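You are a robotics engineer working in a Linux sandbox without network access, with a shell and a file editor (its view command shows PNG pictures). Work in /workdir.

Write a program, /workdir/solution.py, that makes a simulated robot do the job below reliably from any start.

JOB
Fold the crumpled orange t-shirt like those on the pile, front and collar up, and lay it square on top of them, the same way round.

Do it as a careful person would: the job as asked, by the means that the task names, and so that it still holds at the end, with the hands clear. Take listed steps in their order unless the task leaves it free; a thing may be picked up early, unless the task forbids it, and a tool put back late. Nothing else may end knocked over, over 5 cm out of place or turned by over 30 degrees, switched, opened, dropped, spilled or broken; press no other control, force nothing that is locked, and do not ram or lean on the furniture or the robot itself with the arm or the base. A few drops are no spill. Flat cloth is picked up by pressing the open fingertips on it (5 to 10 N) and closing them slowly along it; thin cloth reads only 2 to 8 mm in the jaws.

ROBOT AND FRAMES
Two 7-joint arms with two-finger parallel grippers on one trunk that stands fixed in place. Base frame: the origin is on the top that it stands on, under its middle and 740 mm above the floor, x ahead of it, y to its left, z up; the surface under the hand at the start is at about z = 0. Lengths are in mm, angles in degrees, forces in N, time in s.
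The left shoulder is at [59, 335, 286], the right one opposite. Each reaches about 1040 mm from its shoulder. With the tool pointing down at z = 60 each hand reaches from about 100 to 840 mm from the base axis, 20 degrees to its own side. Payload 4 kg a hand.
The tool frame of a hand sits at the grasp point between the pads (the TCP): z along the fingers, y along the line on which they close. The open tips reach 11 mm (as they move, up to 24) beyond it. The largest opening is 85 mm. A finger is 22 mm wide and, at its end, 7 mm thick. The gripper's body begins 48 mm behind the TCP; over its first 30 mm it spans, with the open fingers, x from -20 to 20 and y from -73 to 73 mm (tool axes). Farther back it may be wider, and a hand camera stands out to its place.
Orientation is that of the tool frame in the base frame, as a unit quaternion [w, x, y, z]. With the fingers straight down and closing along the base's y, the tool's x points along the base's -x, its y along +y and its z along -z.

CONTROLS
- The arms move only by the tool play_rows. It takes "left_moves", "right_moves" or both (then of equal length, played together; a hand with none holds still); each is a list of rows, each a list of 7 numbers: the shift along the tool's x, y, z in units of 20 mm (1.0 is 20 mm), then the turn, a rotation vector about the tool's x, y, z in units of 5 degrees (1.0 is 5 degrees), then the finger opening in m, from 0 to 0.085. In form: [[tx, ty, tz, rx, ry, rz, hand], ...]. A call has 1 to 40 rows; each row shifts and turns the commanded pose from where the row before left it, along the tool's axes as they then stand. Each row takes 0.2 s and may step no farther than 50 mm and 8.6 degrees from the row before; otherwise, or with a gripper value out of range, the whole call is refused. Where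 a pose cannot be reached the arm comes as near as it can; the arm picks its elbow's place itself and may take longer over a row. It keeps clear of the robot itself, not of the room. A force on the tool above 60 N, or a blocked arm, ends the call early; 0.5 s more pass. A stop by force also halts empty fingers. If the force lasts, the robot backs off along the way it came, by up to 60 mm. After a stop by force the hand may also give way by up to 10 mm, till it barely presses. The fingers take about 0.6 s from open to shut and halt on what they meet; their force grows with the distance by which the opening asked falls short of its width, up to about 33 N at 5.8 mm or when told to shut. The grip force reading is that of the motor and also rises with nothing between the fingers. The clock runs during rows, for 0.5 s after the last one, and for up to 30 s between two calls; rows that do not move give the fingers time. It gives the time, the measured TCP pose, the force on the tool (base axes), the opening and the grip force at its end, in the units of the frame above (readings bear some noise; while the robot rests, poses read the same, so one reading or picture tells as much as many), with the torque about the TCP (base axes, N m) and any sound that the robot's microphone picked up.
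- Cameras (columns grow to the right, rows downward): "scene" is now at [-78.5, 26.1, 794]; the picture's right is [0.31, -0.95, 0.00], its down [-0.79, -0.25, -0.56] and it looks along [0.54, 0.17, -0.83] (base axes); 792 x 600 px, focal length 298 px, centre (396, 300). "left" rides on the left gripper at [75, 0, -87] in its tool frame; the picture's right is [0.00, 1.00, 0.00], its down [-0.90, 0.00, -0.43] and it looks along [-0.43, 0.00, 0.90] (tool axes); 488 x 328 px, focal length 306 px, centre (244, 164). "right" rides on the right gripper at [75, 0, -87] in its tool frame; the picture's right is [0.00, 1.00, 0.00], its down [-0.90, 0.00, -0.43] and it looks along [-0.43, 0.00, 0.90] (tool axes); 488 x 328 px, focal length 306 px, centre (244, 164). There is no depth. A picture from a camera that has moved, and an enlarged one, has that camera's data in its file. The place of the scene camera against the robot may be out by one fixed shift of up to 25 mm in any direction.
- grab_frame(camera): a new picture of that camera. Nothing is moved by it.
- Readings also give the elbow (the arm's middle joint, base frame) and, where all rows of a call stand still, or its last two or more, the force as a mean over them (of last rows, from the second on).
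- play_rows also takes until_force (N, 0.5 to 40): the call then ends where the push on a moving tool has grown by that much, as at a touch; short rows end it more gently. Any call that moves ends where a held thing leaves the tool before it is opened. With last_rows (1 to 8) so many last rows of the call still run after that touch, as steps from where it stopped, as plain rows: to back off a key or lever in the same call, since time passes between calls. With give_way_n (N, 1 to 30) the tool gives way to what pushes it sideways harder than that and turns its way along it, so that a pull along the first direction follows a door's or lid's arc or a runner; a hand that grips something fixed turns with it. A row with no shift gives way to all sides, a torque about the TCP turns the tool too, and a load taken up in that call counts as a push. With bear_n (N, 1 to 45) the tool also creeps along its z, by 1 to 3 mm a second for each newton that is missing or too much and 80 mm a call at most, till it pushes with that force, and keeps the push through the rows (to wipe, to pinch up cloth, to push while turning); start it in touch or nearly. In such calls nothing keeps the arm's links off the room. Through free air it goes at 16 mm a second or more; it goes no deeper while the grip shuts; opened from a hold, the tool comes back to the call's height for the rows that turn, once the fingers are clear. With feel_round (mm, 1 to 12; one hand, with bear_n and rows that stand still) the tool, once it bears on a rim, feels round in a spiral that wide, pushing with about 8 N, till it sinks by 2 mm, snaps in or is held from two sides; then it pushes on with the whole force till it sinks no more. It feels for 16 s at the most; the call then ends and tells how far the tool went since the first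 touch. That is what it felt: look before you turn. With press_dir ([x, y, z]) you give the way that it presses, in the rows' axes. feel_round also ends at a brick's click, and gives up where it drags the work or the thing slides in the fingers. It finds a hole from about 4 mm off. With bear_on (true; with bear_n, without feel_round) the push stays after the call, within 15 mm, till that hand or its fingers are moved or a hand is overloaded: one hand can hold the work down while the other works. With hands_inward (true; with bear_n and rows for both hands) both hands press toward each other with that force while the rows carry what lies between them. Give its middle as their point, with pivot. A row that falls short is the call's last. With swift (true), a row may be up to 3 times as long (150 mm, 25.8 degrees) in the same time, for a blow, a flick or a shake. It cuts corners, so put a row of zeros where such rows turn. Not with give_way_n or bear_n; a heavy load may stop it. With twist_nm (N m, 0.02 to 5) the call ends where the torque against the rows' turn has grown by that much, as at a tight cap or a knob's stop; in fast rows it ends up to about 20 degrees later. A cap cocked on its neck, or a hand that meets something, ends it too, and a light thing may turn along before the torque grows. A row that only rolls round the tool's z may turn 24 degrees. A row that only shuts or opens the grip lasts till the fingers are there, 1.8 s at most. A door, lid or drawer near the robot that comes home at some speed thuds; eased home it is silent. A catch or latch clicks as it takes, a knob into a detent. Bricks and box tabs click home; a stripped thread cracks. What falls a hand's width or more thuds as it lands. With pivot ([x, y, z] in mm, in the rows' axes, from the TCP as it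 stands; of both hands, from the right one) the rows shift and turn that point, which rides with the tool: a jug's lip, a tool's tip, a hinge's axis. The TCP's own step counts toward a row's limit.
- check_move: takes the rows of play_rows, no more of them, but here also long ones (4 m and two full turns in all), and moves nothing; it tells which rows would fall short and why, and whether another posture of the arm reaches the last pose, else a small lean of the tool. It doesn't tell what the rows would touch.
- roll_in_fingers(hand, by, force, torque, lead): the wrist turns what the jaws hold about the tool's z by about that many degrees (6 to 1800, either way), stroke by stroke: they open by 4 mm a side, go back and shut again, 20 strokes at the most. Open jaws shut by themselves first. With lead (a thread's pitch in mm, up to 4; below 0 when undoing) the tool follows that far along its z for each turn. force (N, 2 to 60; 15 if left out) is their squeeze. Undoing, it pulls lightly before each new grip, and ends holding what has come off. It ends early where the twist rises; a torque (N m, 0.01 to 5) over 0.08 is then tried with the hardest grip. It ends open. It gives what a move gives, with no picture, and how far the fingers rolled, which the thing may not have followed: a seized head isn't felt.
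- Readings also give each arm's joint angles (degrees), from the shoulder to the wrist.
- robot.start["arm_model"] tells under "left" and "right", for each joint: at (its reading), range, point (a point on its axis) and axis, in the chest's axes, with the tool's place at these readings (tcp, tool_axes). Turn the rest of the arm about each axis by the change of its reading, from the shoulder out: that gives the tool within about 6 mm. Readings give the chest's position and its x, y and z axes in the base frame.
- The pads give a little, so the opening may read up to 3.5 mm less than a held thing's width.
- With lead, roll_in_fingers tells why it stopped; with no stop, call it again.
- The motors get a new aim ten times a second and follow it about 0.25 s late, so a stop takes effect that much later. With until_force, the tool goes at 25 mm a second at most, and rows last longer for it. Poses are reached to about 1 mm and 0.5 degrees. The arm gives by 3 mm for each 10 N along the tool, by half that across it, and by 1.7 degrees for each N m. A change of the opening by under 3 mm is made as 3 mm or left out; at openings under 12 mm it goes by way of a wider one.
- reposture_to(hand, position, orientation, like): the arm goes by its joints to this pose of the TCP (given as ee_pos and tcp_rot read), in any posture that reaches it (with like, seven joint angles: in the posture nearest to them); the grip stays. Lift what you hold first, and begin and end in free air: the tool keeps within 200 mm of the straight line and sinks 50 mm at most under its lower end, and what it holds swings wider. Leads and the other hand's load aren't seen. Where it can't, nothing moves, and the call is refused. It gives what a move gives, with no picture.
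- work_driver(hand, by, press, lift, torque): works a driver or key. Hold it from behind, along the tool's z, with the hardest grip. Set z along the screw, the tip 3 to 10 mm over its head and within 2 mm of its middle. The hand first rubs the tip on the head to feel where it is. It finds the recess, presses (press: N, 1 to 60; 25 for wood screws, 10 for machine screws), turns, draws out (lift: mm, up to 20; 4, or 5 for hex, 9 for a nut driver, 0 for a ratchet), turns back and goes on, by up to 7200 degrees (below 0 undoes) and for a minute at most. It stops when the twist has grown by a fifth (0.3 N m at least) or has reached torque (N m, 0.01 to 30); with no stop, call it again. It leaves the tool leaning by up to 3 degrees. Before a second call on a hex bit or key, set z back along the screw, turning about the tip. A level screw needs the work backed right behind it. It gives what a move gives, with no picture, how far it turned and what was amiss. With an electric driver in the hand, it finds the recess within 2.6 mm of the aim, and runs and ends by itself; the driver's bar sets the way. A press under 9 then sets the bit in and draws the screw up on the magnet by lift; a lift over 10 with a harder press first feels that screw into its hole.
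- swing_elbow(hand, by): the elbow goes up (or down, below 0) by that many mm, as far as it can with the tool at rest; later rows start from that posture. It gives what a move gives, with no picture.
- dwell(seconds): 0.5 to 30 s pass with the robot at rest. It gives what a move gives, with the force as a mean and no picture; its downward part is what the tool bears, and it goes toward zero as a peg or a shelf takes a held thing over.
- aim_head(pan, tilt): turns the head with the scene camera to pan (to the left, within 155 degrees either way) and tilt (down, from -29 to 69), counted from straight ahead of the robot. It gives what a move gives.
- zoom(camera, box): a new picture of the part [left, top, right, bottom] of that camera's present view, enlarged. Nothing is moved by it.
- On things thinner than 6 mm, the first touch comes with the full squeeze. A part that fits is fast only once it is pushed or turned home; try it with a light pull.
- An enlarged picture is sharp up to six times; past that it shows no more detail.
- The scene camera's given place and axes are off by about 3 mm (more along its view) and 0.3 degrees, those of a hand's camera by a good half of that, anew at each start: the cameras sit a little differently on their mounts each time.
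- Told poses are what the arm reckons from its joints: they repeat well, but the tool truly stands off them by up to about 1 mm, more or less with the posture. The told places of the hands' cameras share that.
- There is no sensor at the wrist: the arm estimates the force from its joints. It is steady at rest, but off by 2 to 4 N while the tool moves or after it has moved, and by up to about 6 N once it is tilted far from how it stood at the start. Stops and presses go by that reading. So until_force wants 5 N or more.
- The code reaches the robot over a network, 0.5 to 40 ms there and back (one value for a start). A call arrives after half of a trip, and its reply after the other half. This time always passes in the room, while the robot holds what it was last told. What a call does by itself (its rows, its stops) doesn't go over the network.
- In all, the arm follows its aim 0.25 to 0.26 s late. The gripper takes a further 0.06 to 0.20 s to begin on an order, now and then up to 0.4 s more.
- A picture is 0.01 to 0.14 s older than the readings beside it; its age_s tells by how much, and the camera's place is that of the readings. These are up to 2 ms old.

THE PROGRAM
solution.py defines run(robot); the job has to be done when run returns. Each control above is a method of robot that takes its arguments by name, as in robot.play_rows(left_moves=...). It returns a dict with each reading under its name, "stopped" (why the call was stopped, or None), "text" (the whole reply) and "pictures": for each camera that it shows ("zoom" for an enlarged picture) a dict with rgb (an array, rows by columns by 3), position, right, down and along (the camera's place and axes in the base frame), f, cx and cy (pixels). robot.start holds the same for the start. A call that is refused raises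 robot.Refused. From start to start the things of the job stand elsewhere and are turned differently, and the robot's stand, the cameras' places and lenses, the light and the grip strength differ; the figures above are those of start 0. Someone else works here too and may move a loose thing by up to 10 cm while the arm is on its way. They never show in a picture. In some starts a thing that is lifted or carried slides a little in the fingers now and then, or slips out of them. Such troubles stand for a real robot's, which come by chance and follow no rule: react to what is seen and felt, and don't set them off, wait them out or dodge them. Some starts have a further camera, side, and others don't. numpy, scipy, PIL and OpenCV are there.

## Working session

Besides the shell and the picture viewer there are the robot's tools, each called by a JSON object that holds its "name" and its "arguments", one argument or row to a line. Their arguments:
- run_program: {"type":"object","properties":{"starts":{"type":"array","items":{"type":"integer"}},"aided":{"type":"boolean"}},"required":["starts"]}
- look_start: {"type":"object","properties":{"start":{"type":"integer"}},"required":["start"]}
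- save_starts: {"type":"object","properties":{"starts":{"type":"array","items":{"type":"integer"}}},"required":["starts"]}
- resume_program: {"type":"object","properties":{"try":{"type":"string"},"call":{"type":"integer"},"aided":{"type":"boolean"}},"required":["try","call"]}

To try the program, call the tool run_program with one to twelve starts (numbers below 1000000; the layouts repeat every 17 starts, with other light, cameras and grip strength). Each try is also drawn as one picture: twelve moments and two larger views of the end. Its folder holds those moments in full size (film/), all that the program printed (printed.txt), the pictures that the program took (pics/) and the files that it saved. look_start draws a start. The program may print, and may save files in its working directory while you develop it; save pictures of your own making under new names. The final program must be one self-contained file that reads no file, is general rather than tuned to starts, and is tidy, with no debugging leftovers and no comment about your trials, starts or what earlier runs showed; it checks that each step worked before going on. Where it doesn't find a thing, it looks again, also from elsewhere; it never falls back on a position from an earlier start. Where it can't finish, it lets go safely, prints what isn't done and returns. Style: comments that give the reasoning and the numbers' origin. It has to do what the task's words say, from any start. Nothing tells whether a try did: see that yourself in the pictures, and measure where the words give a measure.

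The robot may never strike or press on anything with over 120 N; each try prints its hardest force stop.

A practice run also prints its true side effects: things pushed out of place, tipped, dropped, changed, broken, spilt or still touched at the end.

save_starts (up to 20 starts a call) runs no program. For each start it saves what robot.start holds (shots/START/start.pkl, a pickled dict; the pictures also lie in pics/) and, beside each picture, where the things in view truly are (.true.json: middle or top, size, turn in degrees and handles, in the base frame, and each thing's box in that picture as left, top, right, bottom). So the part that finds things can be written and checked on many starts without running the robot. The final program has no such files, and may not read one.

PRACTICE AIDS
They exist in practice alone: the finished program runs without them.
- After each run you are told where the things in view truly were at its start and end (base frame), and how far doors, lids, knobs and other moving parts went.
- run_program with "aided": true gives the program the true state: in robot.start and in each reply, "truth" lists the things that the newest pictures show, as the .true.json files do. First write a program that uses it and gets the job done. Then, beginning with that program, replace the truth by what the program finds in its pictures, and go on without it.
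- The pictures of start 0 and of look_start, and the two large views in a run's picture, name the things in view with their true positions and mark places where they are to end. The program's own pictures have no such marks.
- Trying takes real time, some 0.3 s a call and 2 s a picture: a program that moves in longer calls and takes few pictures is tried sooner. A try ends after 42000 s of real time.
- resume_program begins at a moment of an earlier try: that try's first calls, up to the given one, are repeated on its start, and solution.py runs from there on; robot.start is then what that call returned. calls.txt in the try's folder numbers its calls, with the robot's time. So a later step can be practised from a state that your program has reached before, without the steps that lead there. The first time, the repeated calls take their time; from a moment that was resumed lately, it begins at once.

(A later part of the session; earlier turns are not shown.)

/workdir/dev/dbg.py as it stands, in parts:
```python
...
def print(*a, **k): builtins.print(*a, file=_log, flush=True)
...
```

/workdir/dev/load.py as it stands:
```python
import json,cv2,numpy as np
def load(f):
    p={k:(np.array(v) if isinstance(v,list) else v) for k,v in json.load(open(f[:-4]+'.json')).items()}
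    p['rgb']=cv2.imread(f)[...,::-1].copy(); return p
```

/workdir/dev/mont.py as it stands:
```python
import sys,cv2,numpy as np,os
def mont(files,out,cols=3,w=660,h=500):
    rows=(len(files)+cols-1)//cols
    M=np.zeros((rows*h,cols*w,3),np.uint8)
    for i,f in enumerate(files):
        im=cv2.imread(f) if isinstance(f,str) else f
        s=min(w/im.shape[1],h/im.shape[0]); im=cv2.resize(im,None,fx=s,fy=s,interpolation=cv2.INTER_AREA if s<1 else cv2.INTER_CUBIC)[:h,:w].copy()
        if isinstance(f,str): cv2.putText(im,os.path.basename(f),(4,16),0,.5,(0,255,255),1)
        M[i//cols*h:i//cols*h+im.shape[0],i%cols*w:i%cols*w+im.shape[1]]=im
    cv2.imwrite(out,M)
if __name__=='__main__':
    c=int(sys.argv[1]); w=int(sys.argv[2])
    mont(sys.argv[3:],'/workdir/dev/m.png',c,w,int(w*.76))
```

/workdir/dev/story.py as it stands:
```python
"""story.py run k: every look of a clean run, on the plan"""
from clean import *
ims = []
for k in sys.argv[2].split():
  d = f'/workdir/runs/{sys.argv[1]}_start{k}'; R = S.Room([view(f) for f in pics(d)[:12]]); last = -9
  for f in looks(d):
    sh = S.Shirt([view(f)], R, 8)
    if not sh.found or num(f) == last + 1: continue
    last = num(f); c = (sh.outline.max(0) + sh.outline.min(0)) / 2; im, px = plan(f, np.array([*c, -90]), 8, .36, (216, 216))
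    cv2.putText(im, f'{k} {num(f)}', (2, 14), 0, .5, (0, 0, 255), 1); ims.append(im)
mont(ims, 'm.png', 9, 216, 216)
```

View /workdir/dev/m.png

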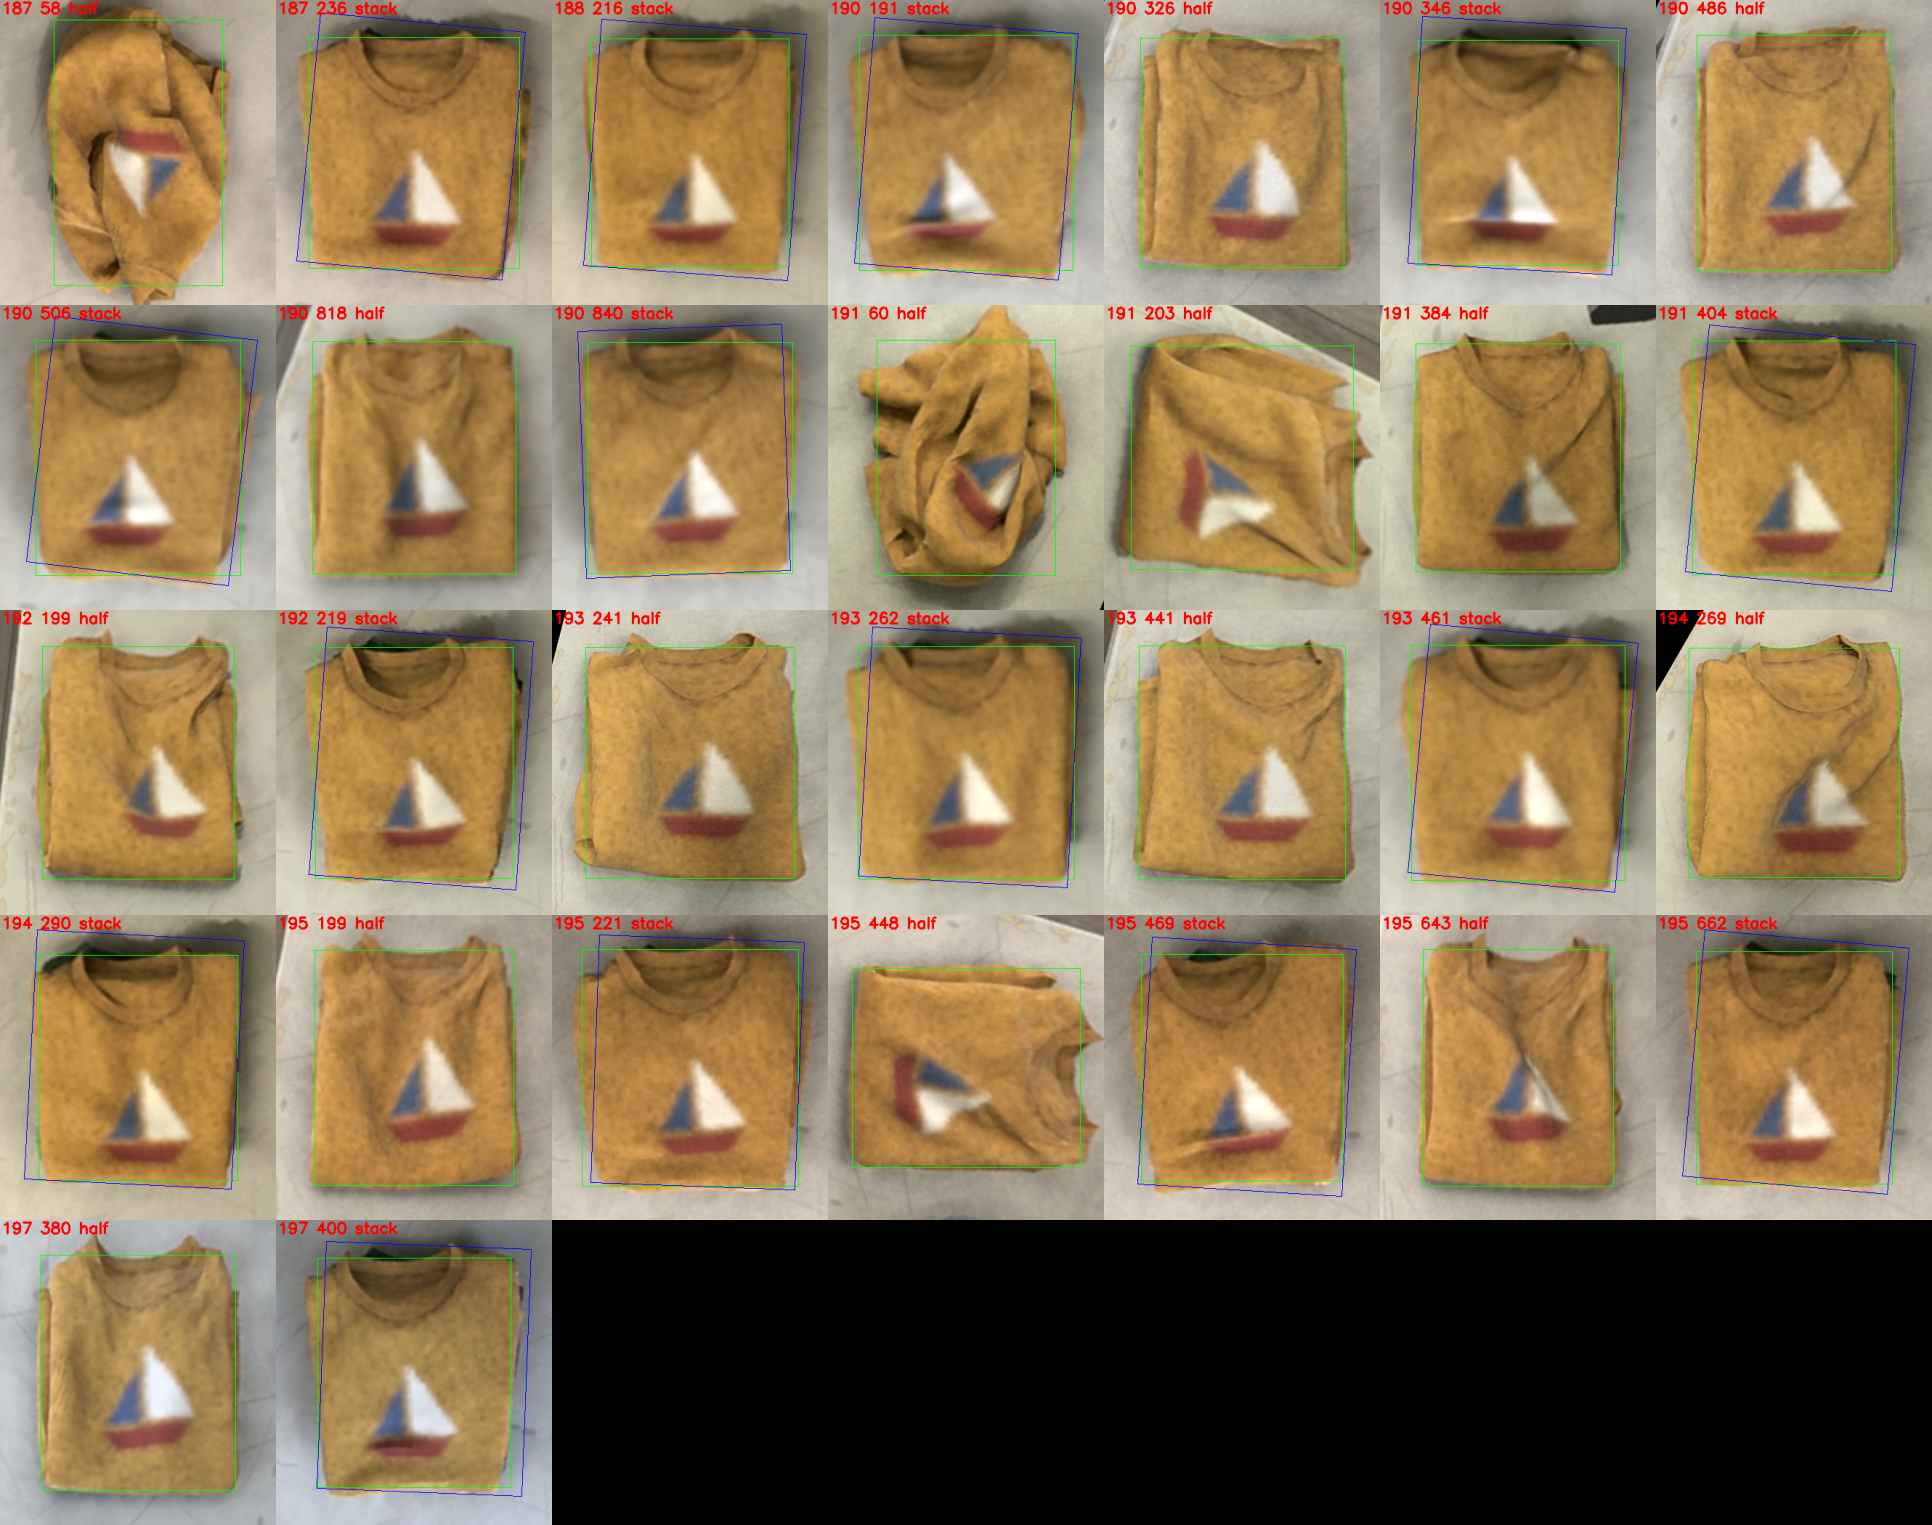

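```bash
cd /workdir/dev; python3 packs.py 034 "189 196 198" | grep -v pile; for k in 189 190 198; do echo == $k; cat ../runs/034_start$k/printed.txt | cut -c1-220; done; head -20 ../runs/034_start190/calls.txt | cut -c1-250
```

```text
189 165 half  [396.  87.  -7.] [173. 212.] stray 7 collar 17.0 print 2752 [ -3. -27.]
189 201 stack [ 252. -538.  -79.] [173. 217.] stray 12 collar -6.0 print 2804 [ -1. -35.] edges [ 3. -7.  2. 11.] rect [4. 4.] size [-18.   1.] turn 3 beside 0
189 308 half  [381. 105.  -9.] [183. 214.] stray 12 collar -15.0 print 2640 [ 12. -23.]
189 354 stack [ 254. -539.  -81.] [185. 216.] stray 9 collar -3.0 print 2852 [  5. -25.] edges [ 1. -5.  8.  7.] rect [11. -3.] size [-3. -2.] turn -1 beside 0
189 357 stack [ 255. -541.  -81.] [185. 217.] stray 8 collar -3.0 print 2816 [  5. -25.] edges [-0. -7. 10.  6.] rect [10. -4.] size [-4. -2.] turn -1 beside 0
189 480 half  [390.  60.  -9.] [178. 214.] stray 8 collar -17.0 print 2544 [  3. -31.]
189 503 stack [ 256. -536.  -72.] [206. 227.] stray 8 collar -5.0 print 3232 [ 13. -49.] edges [28.  3. 16. 12.] rect [33. 11.] size [19.  9.] turn 8 beside 0
189 520 half  [ 462. -322.   23.] [151. 243.] stray 33 collar 40.0 print 2476 [-51. -63.]
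189 624 half  [380. 100.  -8.] [174. 214.] stray 14 collar -17.0 print 2656 [  9. -28.]
189 669 stack [ 254. -536.  -75.] [178. 213.] stray 8 collar 5.0 print 2772 [  7. -29.] edges [ 8. -5. -3.  8.] rect [ 3. -4.] size [-11.  -5.] turn 5 beside 0
189 672 stack [ 255. -538.  -75.] [177. 213.] stray 8 collar 5.0 print 2684 [  7. -28.] edges [ 6. -7. -0. 10.] rect [ 3. -3.] size [-12.  -6.] turn 5 beside 0
189 810 half  [376.  68. -12.] [177. 214.] stray 9 collar 12.0 print 2508 [  9. -28.]
189 834 stack [ 253. -539.  -80.] [199. 223.] stray 13 collar -18.0 print 2928 [ 22. -43.] edges [ 9.  2. 15. 14.] rect [26. 13.] size [11.  5.] turn 0 beside 0
189 953 half  [390.  93. -16.] [177. 202.] stray 8 collar -25.0 print 2512 [  9. -34.]
189 971 stack [ 253. -539.  -80.] [192. 209.] stray 10 collar -10.0 print 2800 [ 10. -42.] edges [ 9. -6.  9.  5.] rect [18. -4.] size [ 3. -9.] turn 0 beside 0
189 979 stack [ 156. -563.  -77.] [191. 213.] stray 11 collar -6.0 print 2728 [  9. -48.] edges [  4.  97.  14. -91.] rect [17.  1.] size [ 2. -5.] turn 3 beside 0
196 244 half  [325. 154. -11.] [186. 216.] stray 18 collar -31.0 print 2672 [  6. -24.]
196 273 stack [ 287. -467.  -75.] [192. 221.] stray 10 collar 35.0 print 2732 [  9. -35.] edges [13. -8. 10. 14.] rect [22.  4.] size [6. 4.] turn 2 beside 0
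196 275 stack [ 286. -466.  -75.] [192. 220.] stray 10 collar 10.0 print 2696 [ 10. -34.] edges [14. -9.  9. 14.] rect [22.  4.] size [6. 3.] turn 2 beside 0
196 278 stack [ 287. -467.  -75.] [192. 222.] stray 11 collar 12.0 print 2696 [ 10. -35.] edges [14. -8. 10. 14.] rect [23.  5.] size [6. 5.] turn 2 beside 0
196 280 stack [ 287. -467.  -75.] [193. 221.] stray 13 collar 10.0 print 2764 [ 10. -35.] edges [16. -8. 11. 13.] rect [26.  4.] size [7. 4.] turn 1 beside 0
196 402 half  [331. 129.  -3.] [176. 216.] stray 12 collar 4.0 print 2876 [ -8. -18.]
196 422 stack [ 286. -466.  -79.] [172. 214.] stray 7 collar 2.0 print 2704 [ 10. -33.] edges [-3. -9.  0. 11.] rect [-5. -3.] size [-14.  -4.] turn -3 beside 0
196 430 stack [ 112. -511.  -76.] [175. 221.] stray 5 collar 6.0 print 2652 [  1. -41.] edges [  -4.  172.    0. -168.] rect [-3.  4.] size [-10.   3.] turn 0 beside 0
198 215 half  [346.  92. -17.] [212. 213.] stray 11 collar 16.0 print 2960 [  4. -30.]
198 343 half  [390.  75. -14.] [191. 218.] stray 7 collar 6.0 print 2644 [  1. -34.]
198 373 stack [ 240. -530.  -73.] [198. 219.] stray 11 collar 9.0 print 2732 [  9. -43.] edges [26.  2.  1.  1.] rect [25. -1.] size [4. 0.] turn 6 beside 0
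198 478 half  [378.  99. -10.] [181. 212.] stray 14 collar 4.0 print 2968 [  8. -38.]
198 497 stack [ 243. -530.  -79.] [196. 206.] stray 20 collar -19.0 print 2588 [ 17. -47.] edges [24. -0. 12. -6.] rect [ 38. -11.] size [  4. -16.] turn 0 beside 0
198 616 half  [389. 101.  -8.] [202. 212.] stray 14 collar -39.0 print 2676 [ -3. -24.]
198 718 half  [378. 114. -16.] [194. 203.] stray 23 collar -33.0 print 2596 [  3. -27.]
198 763 stack [ 256. -533.  -79.] [211. 211.] stray 10 collar -6.0 print 2628 [ -5. -33.] edges [ 11. -14.  19.   7.] rect [30. -9.] size [ 19. -11.] turn 0 beside 0
198 766 stack [ 256. -530.  -79.] [211. 210.] stray 10 collar -8.0 print 2640 [ -4. -33.] edges [ 13. -15.  17.   8.] rect [ 30. -10.] size [ 19. -11.] turn -1 beside 0
198 916 half  [376.  63. -13.] [191. 209.] stray 11 collar 4.0 print 2824 [  1. -28.]
198 941 stack [ 246. -529.  -79.] [200. 221.] stray 10 collar -4.0 print 3280 [ 22. -48.] edges [17.  0.  6.  2.] rect [23.  2.] size [9. 1.] turn 0 beside 0
198 957 stack [ 243. -530.  -79.] [189. 213.] stray 11 collar 0.0 print 2924 [ 18. -47.] edges [13. -3.  5. -4.] rect [18. -8.] size [-2. -8.] turn 0 beside 0
== 189
Trying again: a move ended early: a hand fell short
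Trying again: a move ended early: a hand fell short
Trying again: a move ended early: a hand fell short
Trying again: a move ended early: a hand fell short
Trying again: a move ended early: a hand fell short
== 190
Trying again: no free way for the hands
Trying again: no free way for the hands
Trying again: no free way for the hands
== 198
Trying again: no free way for the hands
Trying again: a move ended early: a hand fell short
Trying again: a move ended early: a hand fell short
Trying again: a hand holds no cloth
Not done: the shirt does not lie folded and square on the pile.
1 1.5 s play_rows
2 9.5 s reposture_to
3 16.5 s reposture_to
4 20.4 s play_rows
5 20.4 s grab_frame
6 20.4 s grab_frame
7 23.5 s play_rows
8 23.5 s grab_frame
9 23.6 s grab_frame
10 26.6 s play_rows
11 26.6 s grab_frame
12 26.7 s grab_frame
13 29.0 s play_rows
14 29.0 s grab_frame
15 29.0 s grab_frame
16 31.2 s play_rows
17 31.2 s grab_frame
18 31.3 s grab_frame
19 33.8 s play_rows
20 33.8 s grab_frame
```

```bash
cd /workdir/dev; diff src_033/f_plan.py src/f_plan.py; grep -n -i -E "stop|force|short|refus" ../runs/034_start190/calls.txt | cut -c1-260 | head -40
```

```text
11c11
< OVERHANG = 54      # the collar is laid this far past the hem, which makes the front as long as on the pile
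---
> OVERHANG = 60      # the collar is laid this far past the hem, which makes the front as long as on the pile
13c13
< CREEP = 7          # while the folded shirt hangs and is laid down, its collar end moves about this far toward -x
---
> CREEP = 10         # while the folded shirt hangs its flaps loosen, and the collar moves this far toward the first side fold
130c130
<     """The collar touches first.  The hands sink as fast as they travel, so that nothing slides on what lies below."""
---
>     """The collar touches first.  The hands sink as fast as they travel, so that it is drawn along by no more than 5 mm."""
133c133
<     return {h: way([(s * ASIDE, size / 2 - y, top + z) for y, z in steps], 90, (0, 15)) for h, s in pair(side)}
---
>     return {h: way([(s * ASIDE, size / 2 + 5 - y, top + z) for y, z in steps], 90, (0, 15)) for h, s in pair(side)}
207c207
<     sides = np.unravel_index(whole.argmin(), whole.shape)
---
>     sides = np.unravel_index((whole + each[..., 0]).argmin(), whole.shape)      # the grip cannot be eased later on
```

```bash
cd /workdir/runs; for r in "189 180 206" "189 336 360" "189 650 676" "189 958 980" "196 255 284" "198 745 770"; do set -- $r; echo == $r; awk -v a=$2 -v b=$3 '$1>=a && $1<=b {printf "%s:%.1f:%s ", $1, $2-p, substr($4,1,4)} {p=$2}' 034_start$1/calls.txt; echo; done; ls 034_start189/pics | head -40; cat ../dev/t24.py; cat ../dev/off.py
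```

```text
== 189 180 206
180:1.5:repo 181:0.0:grab 182:1.3:play 183:1.9:play 184:1.3:play 185:4.3:play 186:3.8:play 187:2.6:play 188:4.3:play 189:0.0:grab 190:3.8:play 191:1.7:repo 192:0.0:grab 193:0.1:grab 194:1.3:play 195:1.9:play 196:1.5:play 197:4.0:play 198:4.1:play 199:2.7:play 200:1.3:repo 201:3.0:play 202:0.0:grab 203:3.6:play 204:2.2:repo 205:0.0:grab 206:0.0:grab 
== 189 336 360
336:4.1:play 337:0.0:grab 338:4.2:play 339:2.9:play 340:2.0:repo 341:0.0:grab 342:0.0:grab 343:1.3:play 344:2.4:play 345:5.6:play 346:4.2:play 347:5.0:play 348:2.7:play 349:3.4:play 350:0.0:grab 351:3.6:play 352:3.1:play 353:2.1:repo 354:0.0:grab 355:0.0:grab 356:1.5:play 357:1.9:play 358:5.5:play 359:4.1:play 360:1.9:play 
== 189 650 676
650:1.9:play 651:2.9:play 652:0.0:grab 653:3.6:play 654:2.3:play 655:1.6:repo 656:0.0:grab 657:0.0:grab 658:1.4:play 659:1.9:play 660:5.5:play 661:4.1:play 662:3.0:play 663:4.2:play 664:2.6:play 665:1.9:repo 666:3.0:play 667:0.0:grab 668:4.0:play 669:0.0:grab 670:0.0:grab 671:1.4:play 672:1.9:play 673:5.5:play 674:3.2:play 675:1.9:play 676:4.5:play 
== 189 958 980

== 196 255 284
255:0.0:grab 256:4.8:play 257:3.0:repo 258:0.0:grab 259:1.4:play 260:1.9:play 261:1.5:play 262:3.6:play 263:3.7:play 264:1.9:play 265:3.8:play 266:2.4:repo 267:0.0:grab 268:3.2:play 269:2.4:play 270:1.3:repo 271:0.0:grab 272:0.0:grab 273:1.3:play 274:2.0:play 275:5.5:play 276:4.7:play 277:4.9:play 278:1.9:play 279:5.0:play 280:0.0:grab 281:5.0:repo 282:2.5:play 283:2.3:play 284:1.9:repo 
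== 198 745 770
745:3.5:play 746:1.8:repo 747:0.1:grab 748:3.4:play 749:1.9:repo 750:0.0:grab 751:0.0:grab 752:1.4:play 753:1.9:play 754:1.3:play 755:3.8:play 756:1.8:play 757:4.2:play 758:2.1:play 759:3.6:play 760:0.0:grab 761:0.1:grab 762:2.5:play 763:3.1:play 764:1.4:repo 765:2.2:repo 766:0.0:grab 767:0.0:grab 768:1.4:play 769:1.9:play 770:5.5:play 
000_left.json
000_left.png
000_right.json
000_right.png
000_scene.json
000_scene.png
007_left.json
007_left.png
008_right.json
008_right.png
011_left.json
011_left.png
012_right.json
012_right.png
014_left.json
014_left.png
015_right.json
015_right.png
018_left.json
018_left.png
019_right.json
019_right.png
021_left.json
021_left.png
022_right.json
022_right.png
025_left.json
025_left.png
026_right.json
026_right.png
034_right.json
034_right.png
038_left.json
038_left.png
051_left.json
051_left.png
052_right.json
052_right.png
057_right.json
057_right.png
"""t24.py runs: replay strip states on the kinematic robot"""
from off import *
from fake import Fake
import zlib, base64, pickle, os
S, g = build('[a-i]'); np.set_printoptions(precision=0, suppress=True, linewidth=250)
dbg = open('dbg.py').read(); g.update(zlib=zlib, base64=base64, pickle=pickle); exec(dbg[dbg.index('def _restore'):dbg.index('_step = Job')], g)
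S.Hands.aim = lambda self, hand, grip, shirt: grip
do = S.Job.do; said = []
def pf(job, name, shirt, options, *a, **k): said.append((name, round(float(min(S.rate(job.room, o)[0] for o, _ in options)), 1))); return do(job, name, shirt, options, *a, **k)
S.Job.do = pf
for run in sys.argv[1].split():
  for d in sorted(glob.glob(f'/workdir/runs/{run}_start*')):
    k = int(d.split('start')[1]) % 17
    for blk in open(d + '/log.txt').read().split('== step after call ')[1:]:
        c = int(blk.split()[0]); done = re.findall(r"'(\w+)'", blk.split('\n')[0]); does = re.findall(r"-- do \['(\w+)'\]", blk)
        if done[-2:] != ['side', 'tow'] and not (done[-1] == 'side' and does[-1:] == ['half']): continue
        R = Fake(k); job = S.Job(R); g['_restore'](job, open(f'{d}/state_{c}.txt').read()); R.walls = job.room.walls
        for h in S.HANDS: job.hands.arms.straighten(h, S.AT_REST[h])
        n = min(n for n in (int(re.findall(r'shirt_(\d+)', f)[0]) for f in glob.glob(d + '/shirt_*.txt')) if n > c)
        sh = object.__new__(S.Shirt); sh.trace(S.border(np.loadtxt(f'{d}/shirt_{n}.txt').reshape(-1, 2), 2)); sh.shows_print = False; e = ''; said.clear()
        try: job.fold(sh)
        except S.Trouble as t: e = t
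        N = [x for x in R.notes if x[0] in ('pinch', 'carry', 'lead', 'release', 'stretch')]
        m = [min(x[i] for x in N) for i in (1, 2, 3)] if N else []; err = max(x[5] for x in N) if N else 0
        print(d[-12:], c, does[-1:], said, 'wall, arm, lim', np.array(m), 'err', round(err), *R.q.values(), e, flush=True)
import sys, glob, json, numpy as np, cv2, re, importlib
sys.path.insert(0, '/workdir/dev')
from load import load
from mont import mont
def build(*parts):
    src = ''.join(open(f).read() for p in parts for f in sorted(glob.glob(f'/workdir/dev/src/{p}_*.py')))
    g = {}; exec(compile(src, 'sol', 'exec'), g); import types; return types.SimpleNamespace(**g), g
def sweep_views(S, d):
    fs = sorted(f for f in glob.glob(d + '/pics/*.png') if '000_' not in f)[:12]; out = []
    P = ((-50, 420, 510, 35), (0, 420, 510, 35), (45, 420, 510, 35), (45, 290, 450, 10), (0, 290, 450, 10), (-60, 290, 450, 10))
    for i, f in enumerate(fs):
        hd, r, z, lean = P[i // 2]
        poses = {h: S.pose(S.around(h, hd, r), z, hd, S.unit(hd) * lean, 85) for h in S.HANDS}
        out.append(S.View(load(f), 'left' if 'left' in f else 'right', poses))
    return out
def show(a):
    "plan -> x up, y left"
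    return np.ascontiguousarray(np.swapaxes(a, 0, 1)[::-1, ::-1])
```

```bash
cd /workdir/dev; cat > seq.py <<'EOF'
"""seq.py run k picfrom picto: calls of a clean run with the numbers of their pictures"""
import sys, glob
d = f'/workdir/runs/{sys.argv[1]}_start{sys.argv[2]}'
P = [f.split('/')[-1][:-4] for f in sorted(glob.glob(d + '/pics/*.png'), key=lambda f: int(f.split('/')[-1].split('_')[0])) if '/000_' not in f]
i = 0; p = 0; n = 0; out = []
for l in open(d + '/calls.txt'):
    w = l.split(); t = float(w[1])
    if w[3] == 'grab_frame': n = int(P[i].split('_')[0]); s = f'\n[{w[0]} pic {P[i]}]'; i += 1
    else: s = f'{w[3][0]}{t - p:.1f}' + ''.join(w[4:])
    p = t
    if int(sys.argv[3]) <= n <= int(sys.argv[4]): out.append(s)
print(*out)
EOF
python3 seq.py 034 189 160 210; python3 seq.py 034 189 305 360;  python3 seq.py 034 189 620 675; python3 seq.py 034 189 950 990; python3 seq.py 034 196 240 285
```

```text
[135 pic 165_right] p4.7 
[137 pic 167_right] p4.6 r1.5 p1.3 p2.9 p0.9 p1.1 p2.7 
[145 pic 176_right] p3.7 p3.8 r2.5 r1.6 
[150 pic 182_left] 
[151 pic 183_right] p1.3 p1.7 p5.6 p3.1 p4.9 p4.3 p1.5 p0.9 p0.9 p0.9 r3.4 p4.1 
[164 pic 197_left] 
[165 pic 198_right] p4.7 
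[167 pic 201_right] p4.6 r3.2 p4.8 p2.1 p1.1 p5.7 p3.7 p2.7 r1.5 p3.5

[266 pic 308_right] p4.4 
[268 pic 310_right] p3.5 p2.6 r2.8 
[272 pic 314_left] 
[273 pic 315_right] p1.3 p1.7 p5.5 p3.9 p5.1 p3.7 p1.5 p0.9 p1.1 p1.2 r3.3 p4.2 r3.2 
[287 pic 331_left] 
[288 pic 332_right] p3.2 p1.8 r1.6 r1.6 p3.1 
[294 pic 338_left] 
[295 pic 339_right] p3.1 
[297 pic 341_left] 
[298 pic 342_right] p3.1 
[300 pic 344_left] 
[301 pic 345_right] p2.3 
[303 pic 347_left] 
[304 pic 348_right] p2.6 
[306 pic 350_left] 
[307 pic 351_right] p3.0 
[309 pic 353_left] 
[310 pic 354_right] p3.1 r2.5 
[313 pic 357_right] p4.7 p3.5 p4.9 p2.1 p1.6 p4.9 p3.8 p1.9 r1.7 p4.1

[568 pic 624_right] p3.6 
[570 pic 626_right] p4.2 p3.0 r2.7 
[574 pic 630_left] 
[575 pic 631_right] p1.3 p1.7 p5.5 p3.3 p4.9 p4.3 p1.5 p0.7 p0.9 p1.0 r2.8 p4.1 r2.9 
[589 pic 646_left] 
[590 pic 647_right] p3.4 p1.1 r2.3 r1.6 p3.1 
[596 pic 653_left] 
[597 pic 654_right] p3.2 
[599 pic 656_left] 
[600 pic 657_right] p2.5 
[602 pic 659_left] 
[603 pic 660_right] p2.3 
[605 pic 662_left] 
[606 pic 663_right] p2.7 
[608 pic 665_left] 
[609 pic 666_right] p3.1 
[611 pic 668_left] 
[612 pic 669_right] p3.9 r3.1 
[615 pic 672_right] p3.8 p3.5 p4.8 p3.0 p5.5 p5.5 p3.7 p2.7 r1.5 p4.1

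[889 pic 953_right] p4.0 
[891 pic 955_right] p4.0 p2.3 r2.4 
[895 pic 959_left] 
[896 pic 960_right] p1.4 p1.7 p5.5 p3.1 p4.9 p4.1 p1.9 r2.4 p3.3 
[906 pic 971_left] p4.3 r3.1 p1.5 p2.7 p0.9 p1.1 p2.1 
[914 pic 979_left]

[205 pic 241_left] 
[206 pic 242_right] p1.4 
[208 pic 244_left] p4.2 
[210 pic 246_right] p3.7 p3.0 p1.5 p4.3 p0.9 p0.9 r1.5 p2.4 
[219 pic 256_left] p4.5 r2.2 r2.1 
[223 pic 260_left] 
[224 pic 261_right] p1.3 p2.2 p5.5 p3.3 p4.7 p4.4 p2.7 r2.0 p3.1 
[234 pic 273_left] p1.5 
[236 pic 275_left] p2.0 r2.0 
[239 pic 278_left] p1.7 
[241 pic 280_left] p17.9 r2.2 p3.2 r3.7 p5.0 p2.0 p5.5 p5.2 p3.7 p1.9 r2.6 p4.0 r2.4
```

```bash
cd /workdir/dev; diff src_033/e_room.py src/e_room.py; python3 seq.py 034 190 26 990 | sed 's/ pic / /; s/_left/L/; s/_right/R/' | tr '\n' ' ' | fold -w 4000; python3 story.py 034 190; ls ../runs/034_start190/ ../runs/034_start190/film
```

```text
60c60
<         self.body = size - (14, 12)      # what to fold to: folds spread a little, and the collar's points stand out
---
>         self.body = size - 11            # what to fold to: folds spread a little, and the collar's points stand out
 [31 040L] p18.2  [33 043R] p3.1 p4.7 p2.5 p1.2 p3.6 p3.8 p1.9 r1.4 p3.2  [43 056R]  [44 057L] p1.4 r1.7  [47 061R] p4.3 r1.5  [50 065L] p1.3 p1.9 p5.6 p3.7 p4.5 p1.9 p3.9  [58 075R] p4.7 r1.8  [61 079L]  [62 080R] p1.3 p1.9 p1.3 p4.4 p5.0 p2.1 p2.7 r2.0  [71 091R] p3.3 r1.8  [74 094L]  [75 095R] p1.3 p1.9 p5.5 p4.2 p5.3 p1.9 r1.6 p4.8 r2.8  [85 108R]  [86 109L] p3.6 p3.0  [89 112L]  [90 113R] p1.4 p1.9 p5.5 p3.3 p1.9 p2.4  [97 122R]  [98 123L] p3.3 p2.5  [101 126L]  [102 127R] p1.3 p1.9 p5.6 p3.6 p2.0 r1.8 p3.0  [110 136R] p4.6 p4.5 r2.9  [114 141L]  [115 142R] p1.3 p1.9 p5.5 p1.8 p2.6 p2.6 p3.6  [123 151R]  [124 152L] p2.1  [126 154R]  [127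 155L] p3.7 r2.3  [130 159L]  [131 160R] p1.3 p1.9 p5.5 p3.8 p2.1 p2.5  [138 168L]  [139 169R] p4.6 r3.5  [142 172L] p3.3 p2.5 r2.0  [146 177L]  [147 178R] p1.9 p2.4 p5.5 p3.1 p5.2 p3.6 p2.7 p3.6 r2.2 r2.3 p2.3  [159 191L] p3.6 r2.5 p4.8 p2.7 p5.6 p4.6 p4.5 p1.9 p3.6  [169 203R] p3.7 r2.6 p2.8 r1.6  [174 209L] p1.3 p1.9 p5.5 p3.4 p3.7 p1.9 r1.6 p3.5  [183 219R] p4.1 r1.9 p3.7 r1.8  [188 224L]  [189 225R] p1.4 p1.9 p5.5 p4.3 p5.0 p2.1 p3.8  [197 234R] p4.3 p3.1 r1.2 r1.9  [202 239L]  [203 240R] p1.4 p1.9 p5.5 p3.7 p2.0 p4.3 p2.0 p3.5  [212 250R] p3.6 r1.5  [215 254L]  [216 255R] p1.4 p1.9 p5.5 p4.2 p0.9 p4.7 p2.7 r1.3 p4.3  [226 266R]  [227 267L] p2.9 r1.9 p3.3  [231 271L]  [232 272R] p1.4 p1.9 p5.5 p3.4 p2.0 p2.6  [239 279R]  [240 280L] p3.3 p2.9  [243 284L]  [244 285R] p1.4 p1.9 p5.5 p3.8 p2.7 r1.6 p2.4  [252 293R] p5.0 p3.9 r2.7  [256 298L]  [257 299R] p1.3 p1.9 p1.7 p2.0 p1.9 p3.3 p2.7  [265 307R]  [266 308L] p3.1 p2.8  [269 311R] p4.2 p3.8 r2.2  [273 316L]  [274 317R] p1.4 p2.4 p5.5 p4.5 p2.6 r2.0 p2.0  [282 325L]  [283 326R] p4.7 r3.4  [286 329L] p4.4 r1.6  [289 333L]  [290 334R] p1.3 p1.8 p5.5 p3.9 p5.0 p3.6 p2.1 p2.5 r2.2 p2.5 r2.1  [302 346L] p4.0 r1.7 p4.8 p2.7 p5.6 p3.9 p3.7 p1.9 p3.6  [312 357R]  [313 358L] p3.7  [315 360L] p1.4 p1.9 p5.5 p4.5 p3.8 p2.7 p3.9  [323 369L] p4.2 r2.2 p3.8 r1.8  [328 374L]  [329 375R] p1.4 p1.9 p5.5 p4.3 p5.5 p1.9 p3.1  [337 384R] p4.7 r1.6 r2.1  [341 388L]  [342 389R] p1.3 p1.9 p5.5 p3.9 p2.3 p5.2 p1.9 p3.5  [351 399R] p2.8 r1.5  [354 402L]  [355 403R] p2.0 p2.0 p5.5 p4.1 p1.0 p4.5 p1.9 r1.4 p4.8  [365 413R]  [366 414L] p4.7 r2.3  [369 417L]  [370 418R] p1.4 p1.9 p5.5 p6.4 p4.5 p2.1 r1.8 p4.7 r2.6 r2.8  [381 430R]  [382 431L] p4.1 r1.7 p3.9 r1.7  [387 436L]  [388 437R] p1.4 p1.9 p5.5 p3.3 p2.0 p2.5  [395 445R]  [396 446L] p3.3 p3.1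 r1.8  [400 450L]  [401 451R] p1.3 p1.9 p5.6 p2.5 p2.7 p2.4  [408 458R] p5.7 p4.4 r2.5  [412 463L]  [413 464R] p1.4 p1.9 p5.5 p1.7 p1.9 p2.4 p3.4  [421 472R]  [422 473L] p4.3 r3.4  [425 476L]  [426 477R] p1.4 p1.9 p5.5 p3.9 p2.1 p2.1 r2.0  [434 485L]  [435 486R] p4.8 r3.3  [438 490L] p4.4 r1.8  [441 493L]  [442 494R] p1.3 p1.7 p5.6 p3.9 p4.9 p3.8 p1.9 p2.9 r2.6 p3.1 r2.0  [454 506L] p3.9 r2.6 p4.7 p2.7 p0.9 p4.1 p3.7 p2.1 p3.5  [464 517R]  [465 518L] p3.9  [467 520L] p1.3 p1.9 p1.3 p4.3 p4.5 p2.7 p3.7  [475 528L] p3.8 r2.0  [478 531L]  [479 532R] p1.3 p1.9 p5.6 p3.8 p4.1 p2.7 p2.6  [487 541R] p3.9 r1.8  [490 544L]  [491 545R] p1.3 p1.9 p5.5 p4.8 p1.6 p4.9 p2.7 p2.7  [500 554R] p2.6 p2.3  [503 557L]  [504 558R] p1.4 p1.9 p5.5 p4.7 p2.3 p4.1 p2.7 p2.6  [513 568R] p3.6 p3.0  [516 571L]  [517 572R] p1.3 p1.9 p5.6 p5.3 p1.7 p4.6 p1.9 r2.3 p5.0 r2.1  [528 583R]  [529 584L] p3.5 p3.4 r2.3  [533 588L]  [534 589R] p2.6 p2.0 p5.5 p4.0 p2.8 p4.2 p2.7 r2.0 r2.1 p2.9  [545 601R]  [546 602L] p2.0  [548 604R]  [549 605L] p2.6  [551 607R]  [552 608L] p3.5 r1.9 r1.6  [556 612L]  [557 613R] p1.3 p1.9 p5.6 p5.1 p1.2 p5.3 p2.0 r1.3 p5.0  [567 624R]  [568 625L] p4.7 r2.8 p1.3 p0.7 p4.0  [574 631R]  [575 632L] p4.6 p2.1 p0.8 p3.3  [580 637R]  [581 638L] p1.2  [583 640R] p3.8 p1.2 p0.8 p3.3  [588 645R]  [589 646L] p1.4  [591 648R] p3.1 p3.2 r1.7 p5.2 p3.0 p1.3 p4.2 p4.0 p2.0 r2.3 p4.3  [603 661R]  [604 662L] p2.1 r2.5  [607 665R] p3.6 r1.5  [610 668L] p1.3 p1.9 p5.5 p3.7 p4.5 p2.7 p2.2  [618 676R] p4.8 r2.2 r1.9  [622 680L]  [623 681R] p1.3 p2.0
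 p5.5 p4.3 p4.9 p2.1 p3.0 r2.2  [632 690R] p2.6 p2.4 r2.1 r1.7  [637 696L]  [638 697R] p1.3 p1.9 p5.5 p3.9 p2.6 p4.1 p2.1 p2.7 r2.0  [648 707R]  [649 708L] p3.7 r1.5  [652 711L]  [653 712R] p1.4 p1.9 p1.1 p4.7 p5.2 p4.3 p2.7 p3.3  [662 721R] p4.5 r1.4  [665 724L]  [666 725R] p1.5 p1.9 p5.5 p4.8 p2.2 p4.9 p2.0 p3.3  [675 735R] p3.5  [677 737L]  [678 738R] p1.4 p1.9 p5.5 p4.9 p1.3 p4.6 p2.0 r1.8 p4.8  [688 748R]  [689 749L] p4.7 r2.3  [692 752L]  [693 753R] p1.3 p2.0 p5.5 p6.4 p4.5 p2.1 r1.8 p4.1 r2.0 r2.1  [704 765R]  [705 766L] p4.1 r1.7 p3.1 r1.8  [710 771L]  [711 772R] p1.3 p1.9 p5.6 p2.3 p2.1 p2.9  [718 779R]  [719 780L] p4.0 p2.3  [722 783L]  [723 784R] p1.5 p1.9 p5.5 p3.3 p2.0 r2.2 p2.8  [731 792R] p5.7 p3.8 r2.9  [735 796L]  [736 797R] p1.3 p2.0 p5.5 p1.7 p2.1 p2.5 p2.7  [744 805R]  [745 806L] p4.1 r2.3  [748 810L]  [749 811R] p1.3 p1.9 p5.5 p3.9 p1.9 p2.4  [756 818L] p2.7 r2.5 p3.1  [760 822L] p4.1 p2.3 r1.6 r2.0  [765 827L]  [766 828R] p1.4 p2.3 p5.5 p3.2 p5.7 p3.5 p2.7 p3.1 r2.0 r2.0 p2.3  [778 840L] ../runs/034_start190/:
calls.txt
film
film.png
pics
printed.txt
solution.py

../runs/034_start190/film:
00_0s.png
01_59s.png
02_111s.png
03_186s.png
04_272s.png
05_426s.png
06_588s.png
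07_858s.png
08_1005s.png
09_1240s.png
10_1453s.png
11_1772s.png
```

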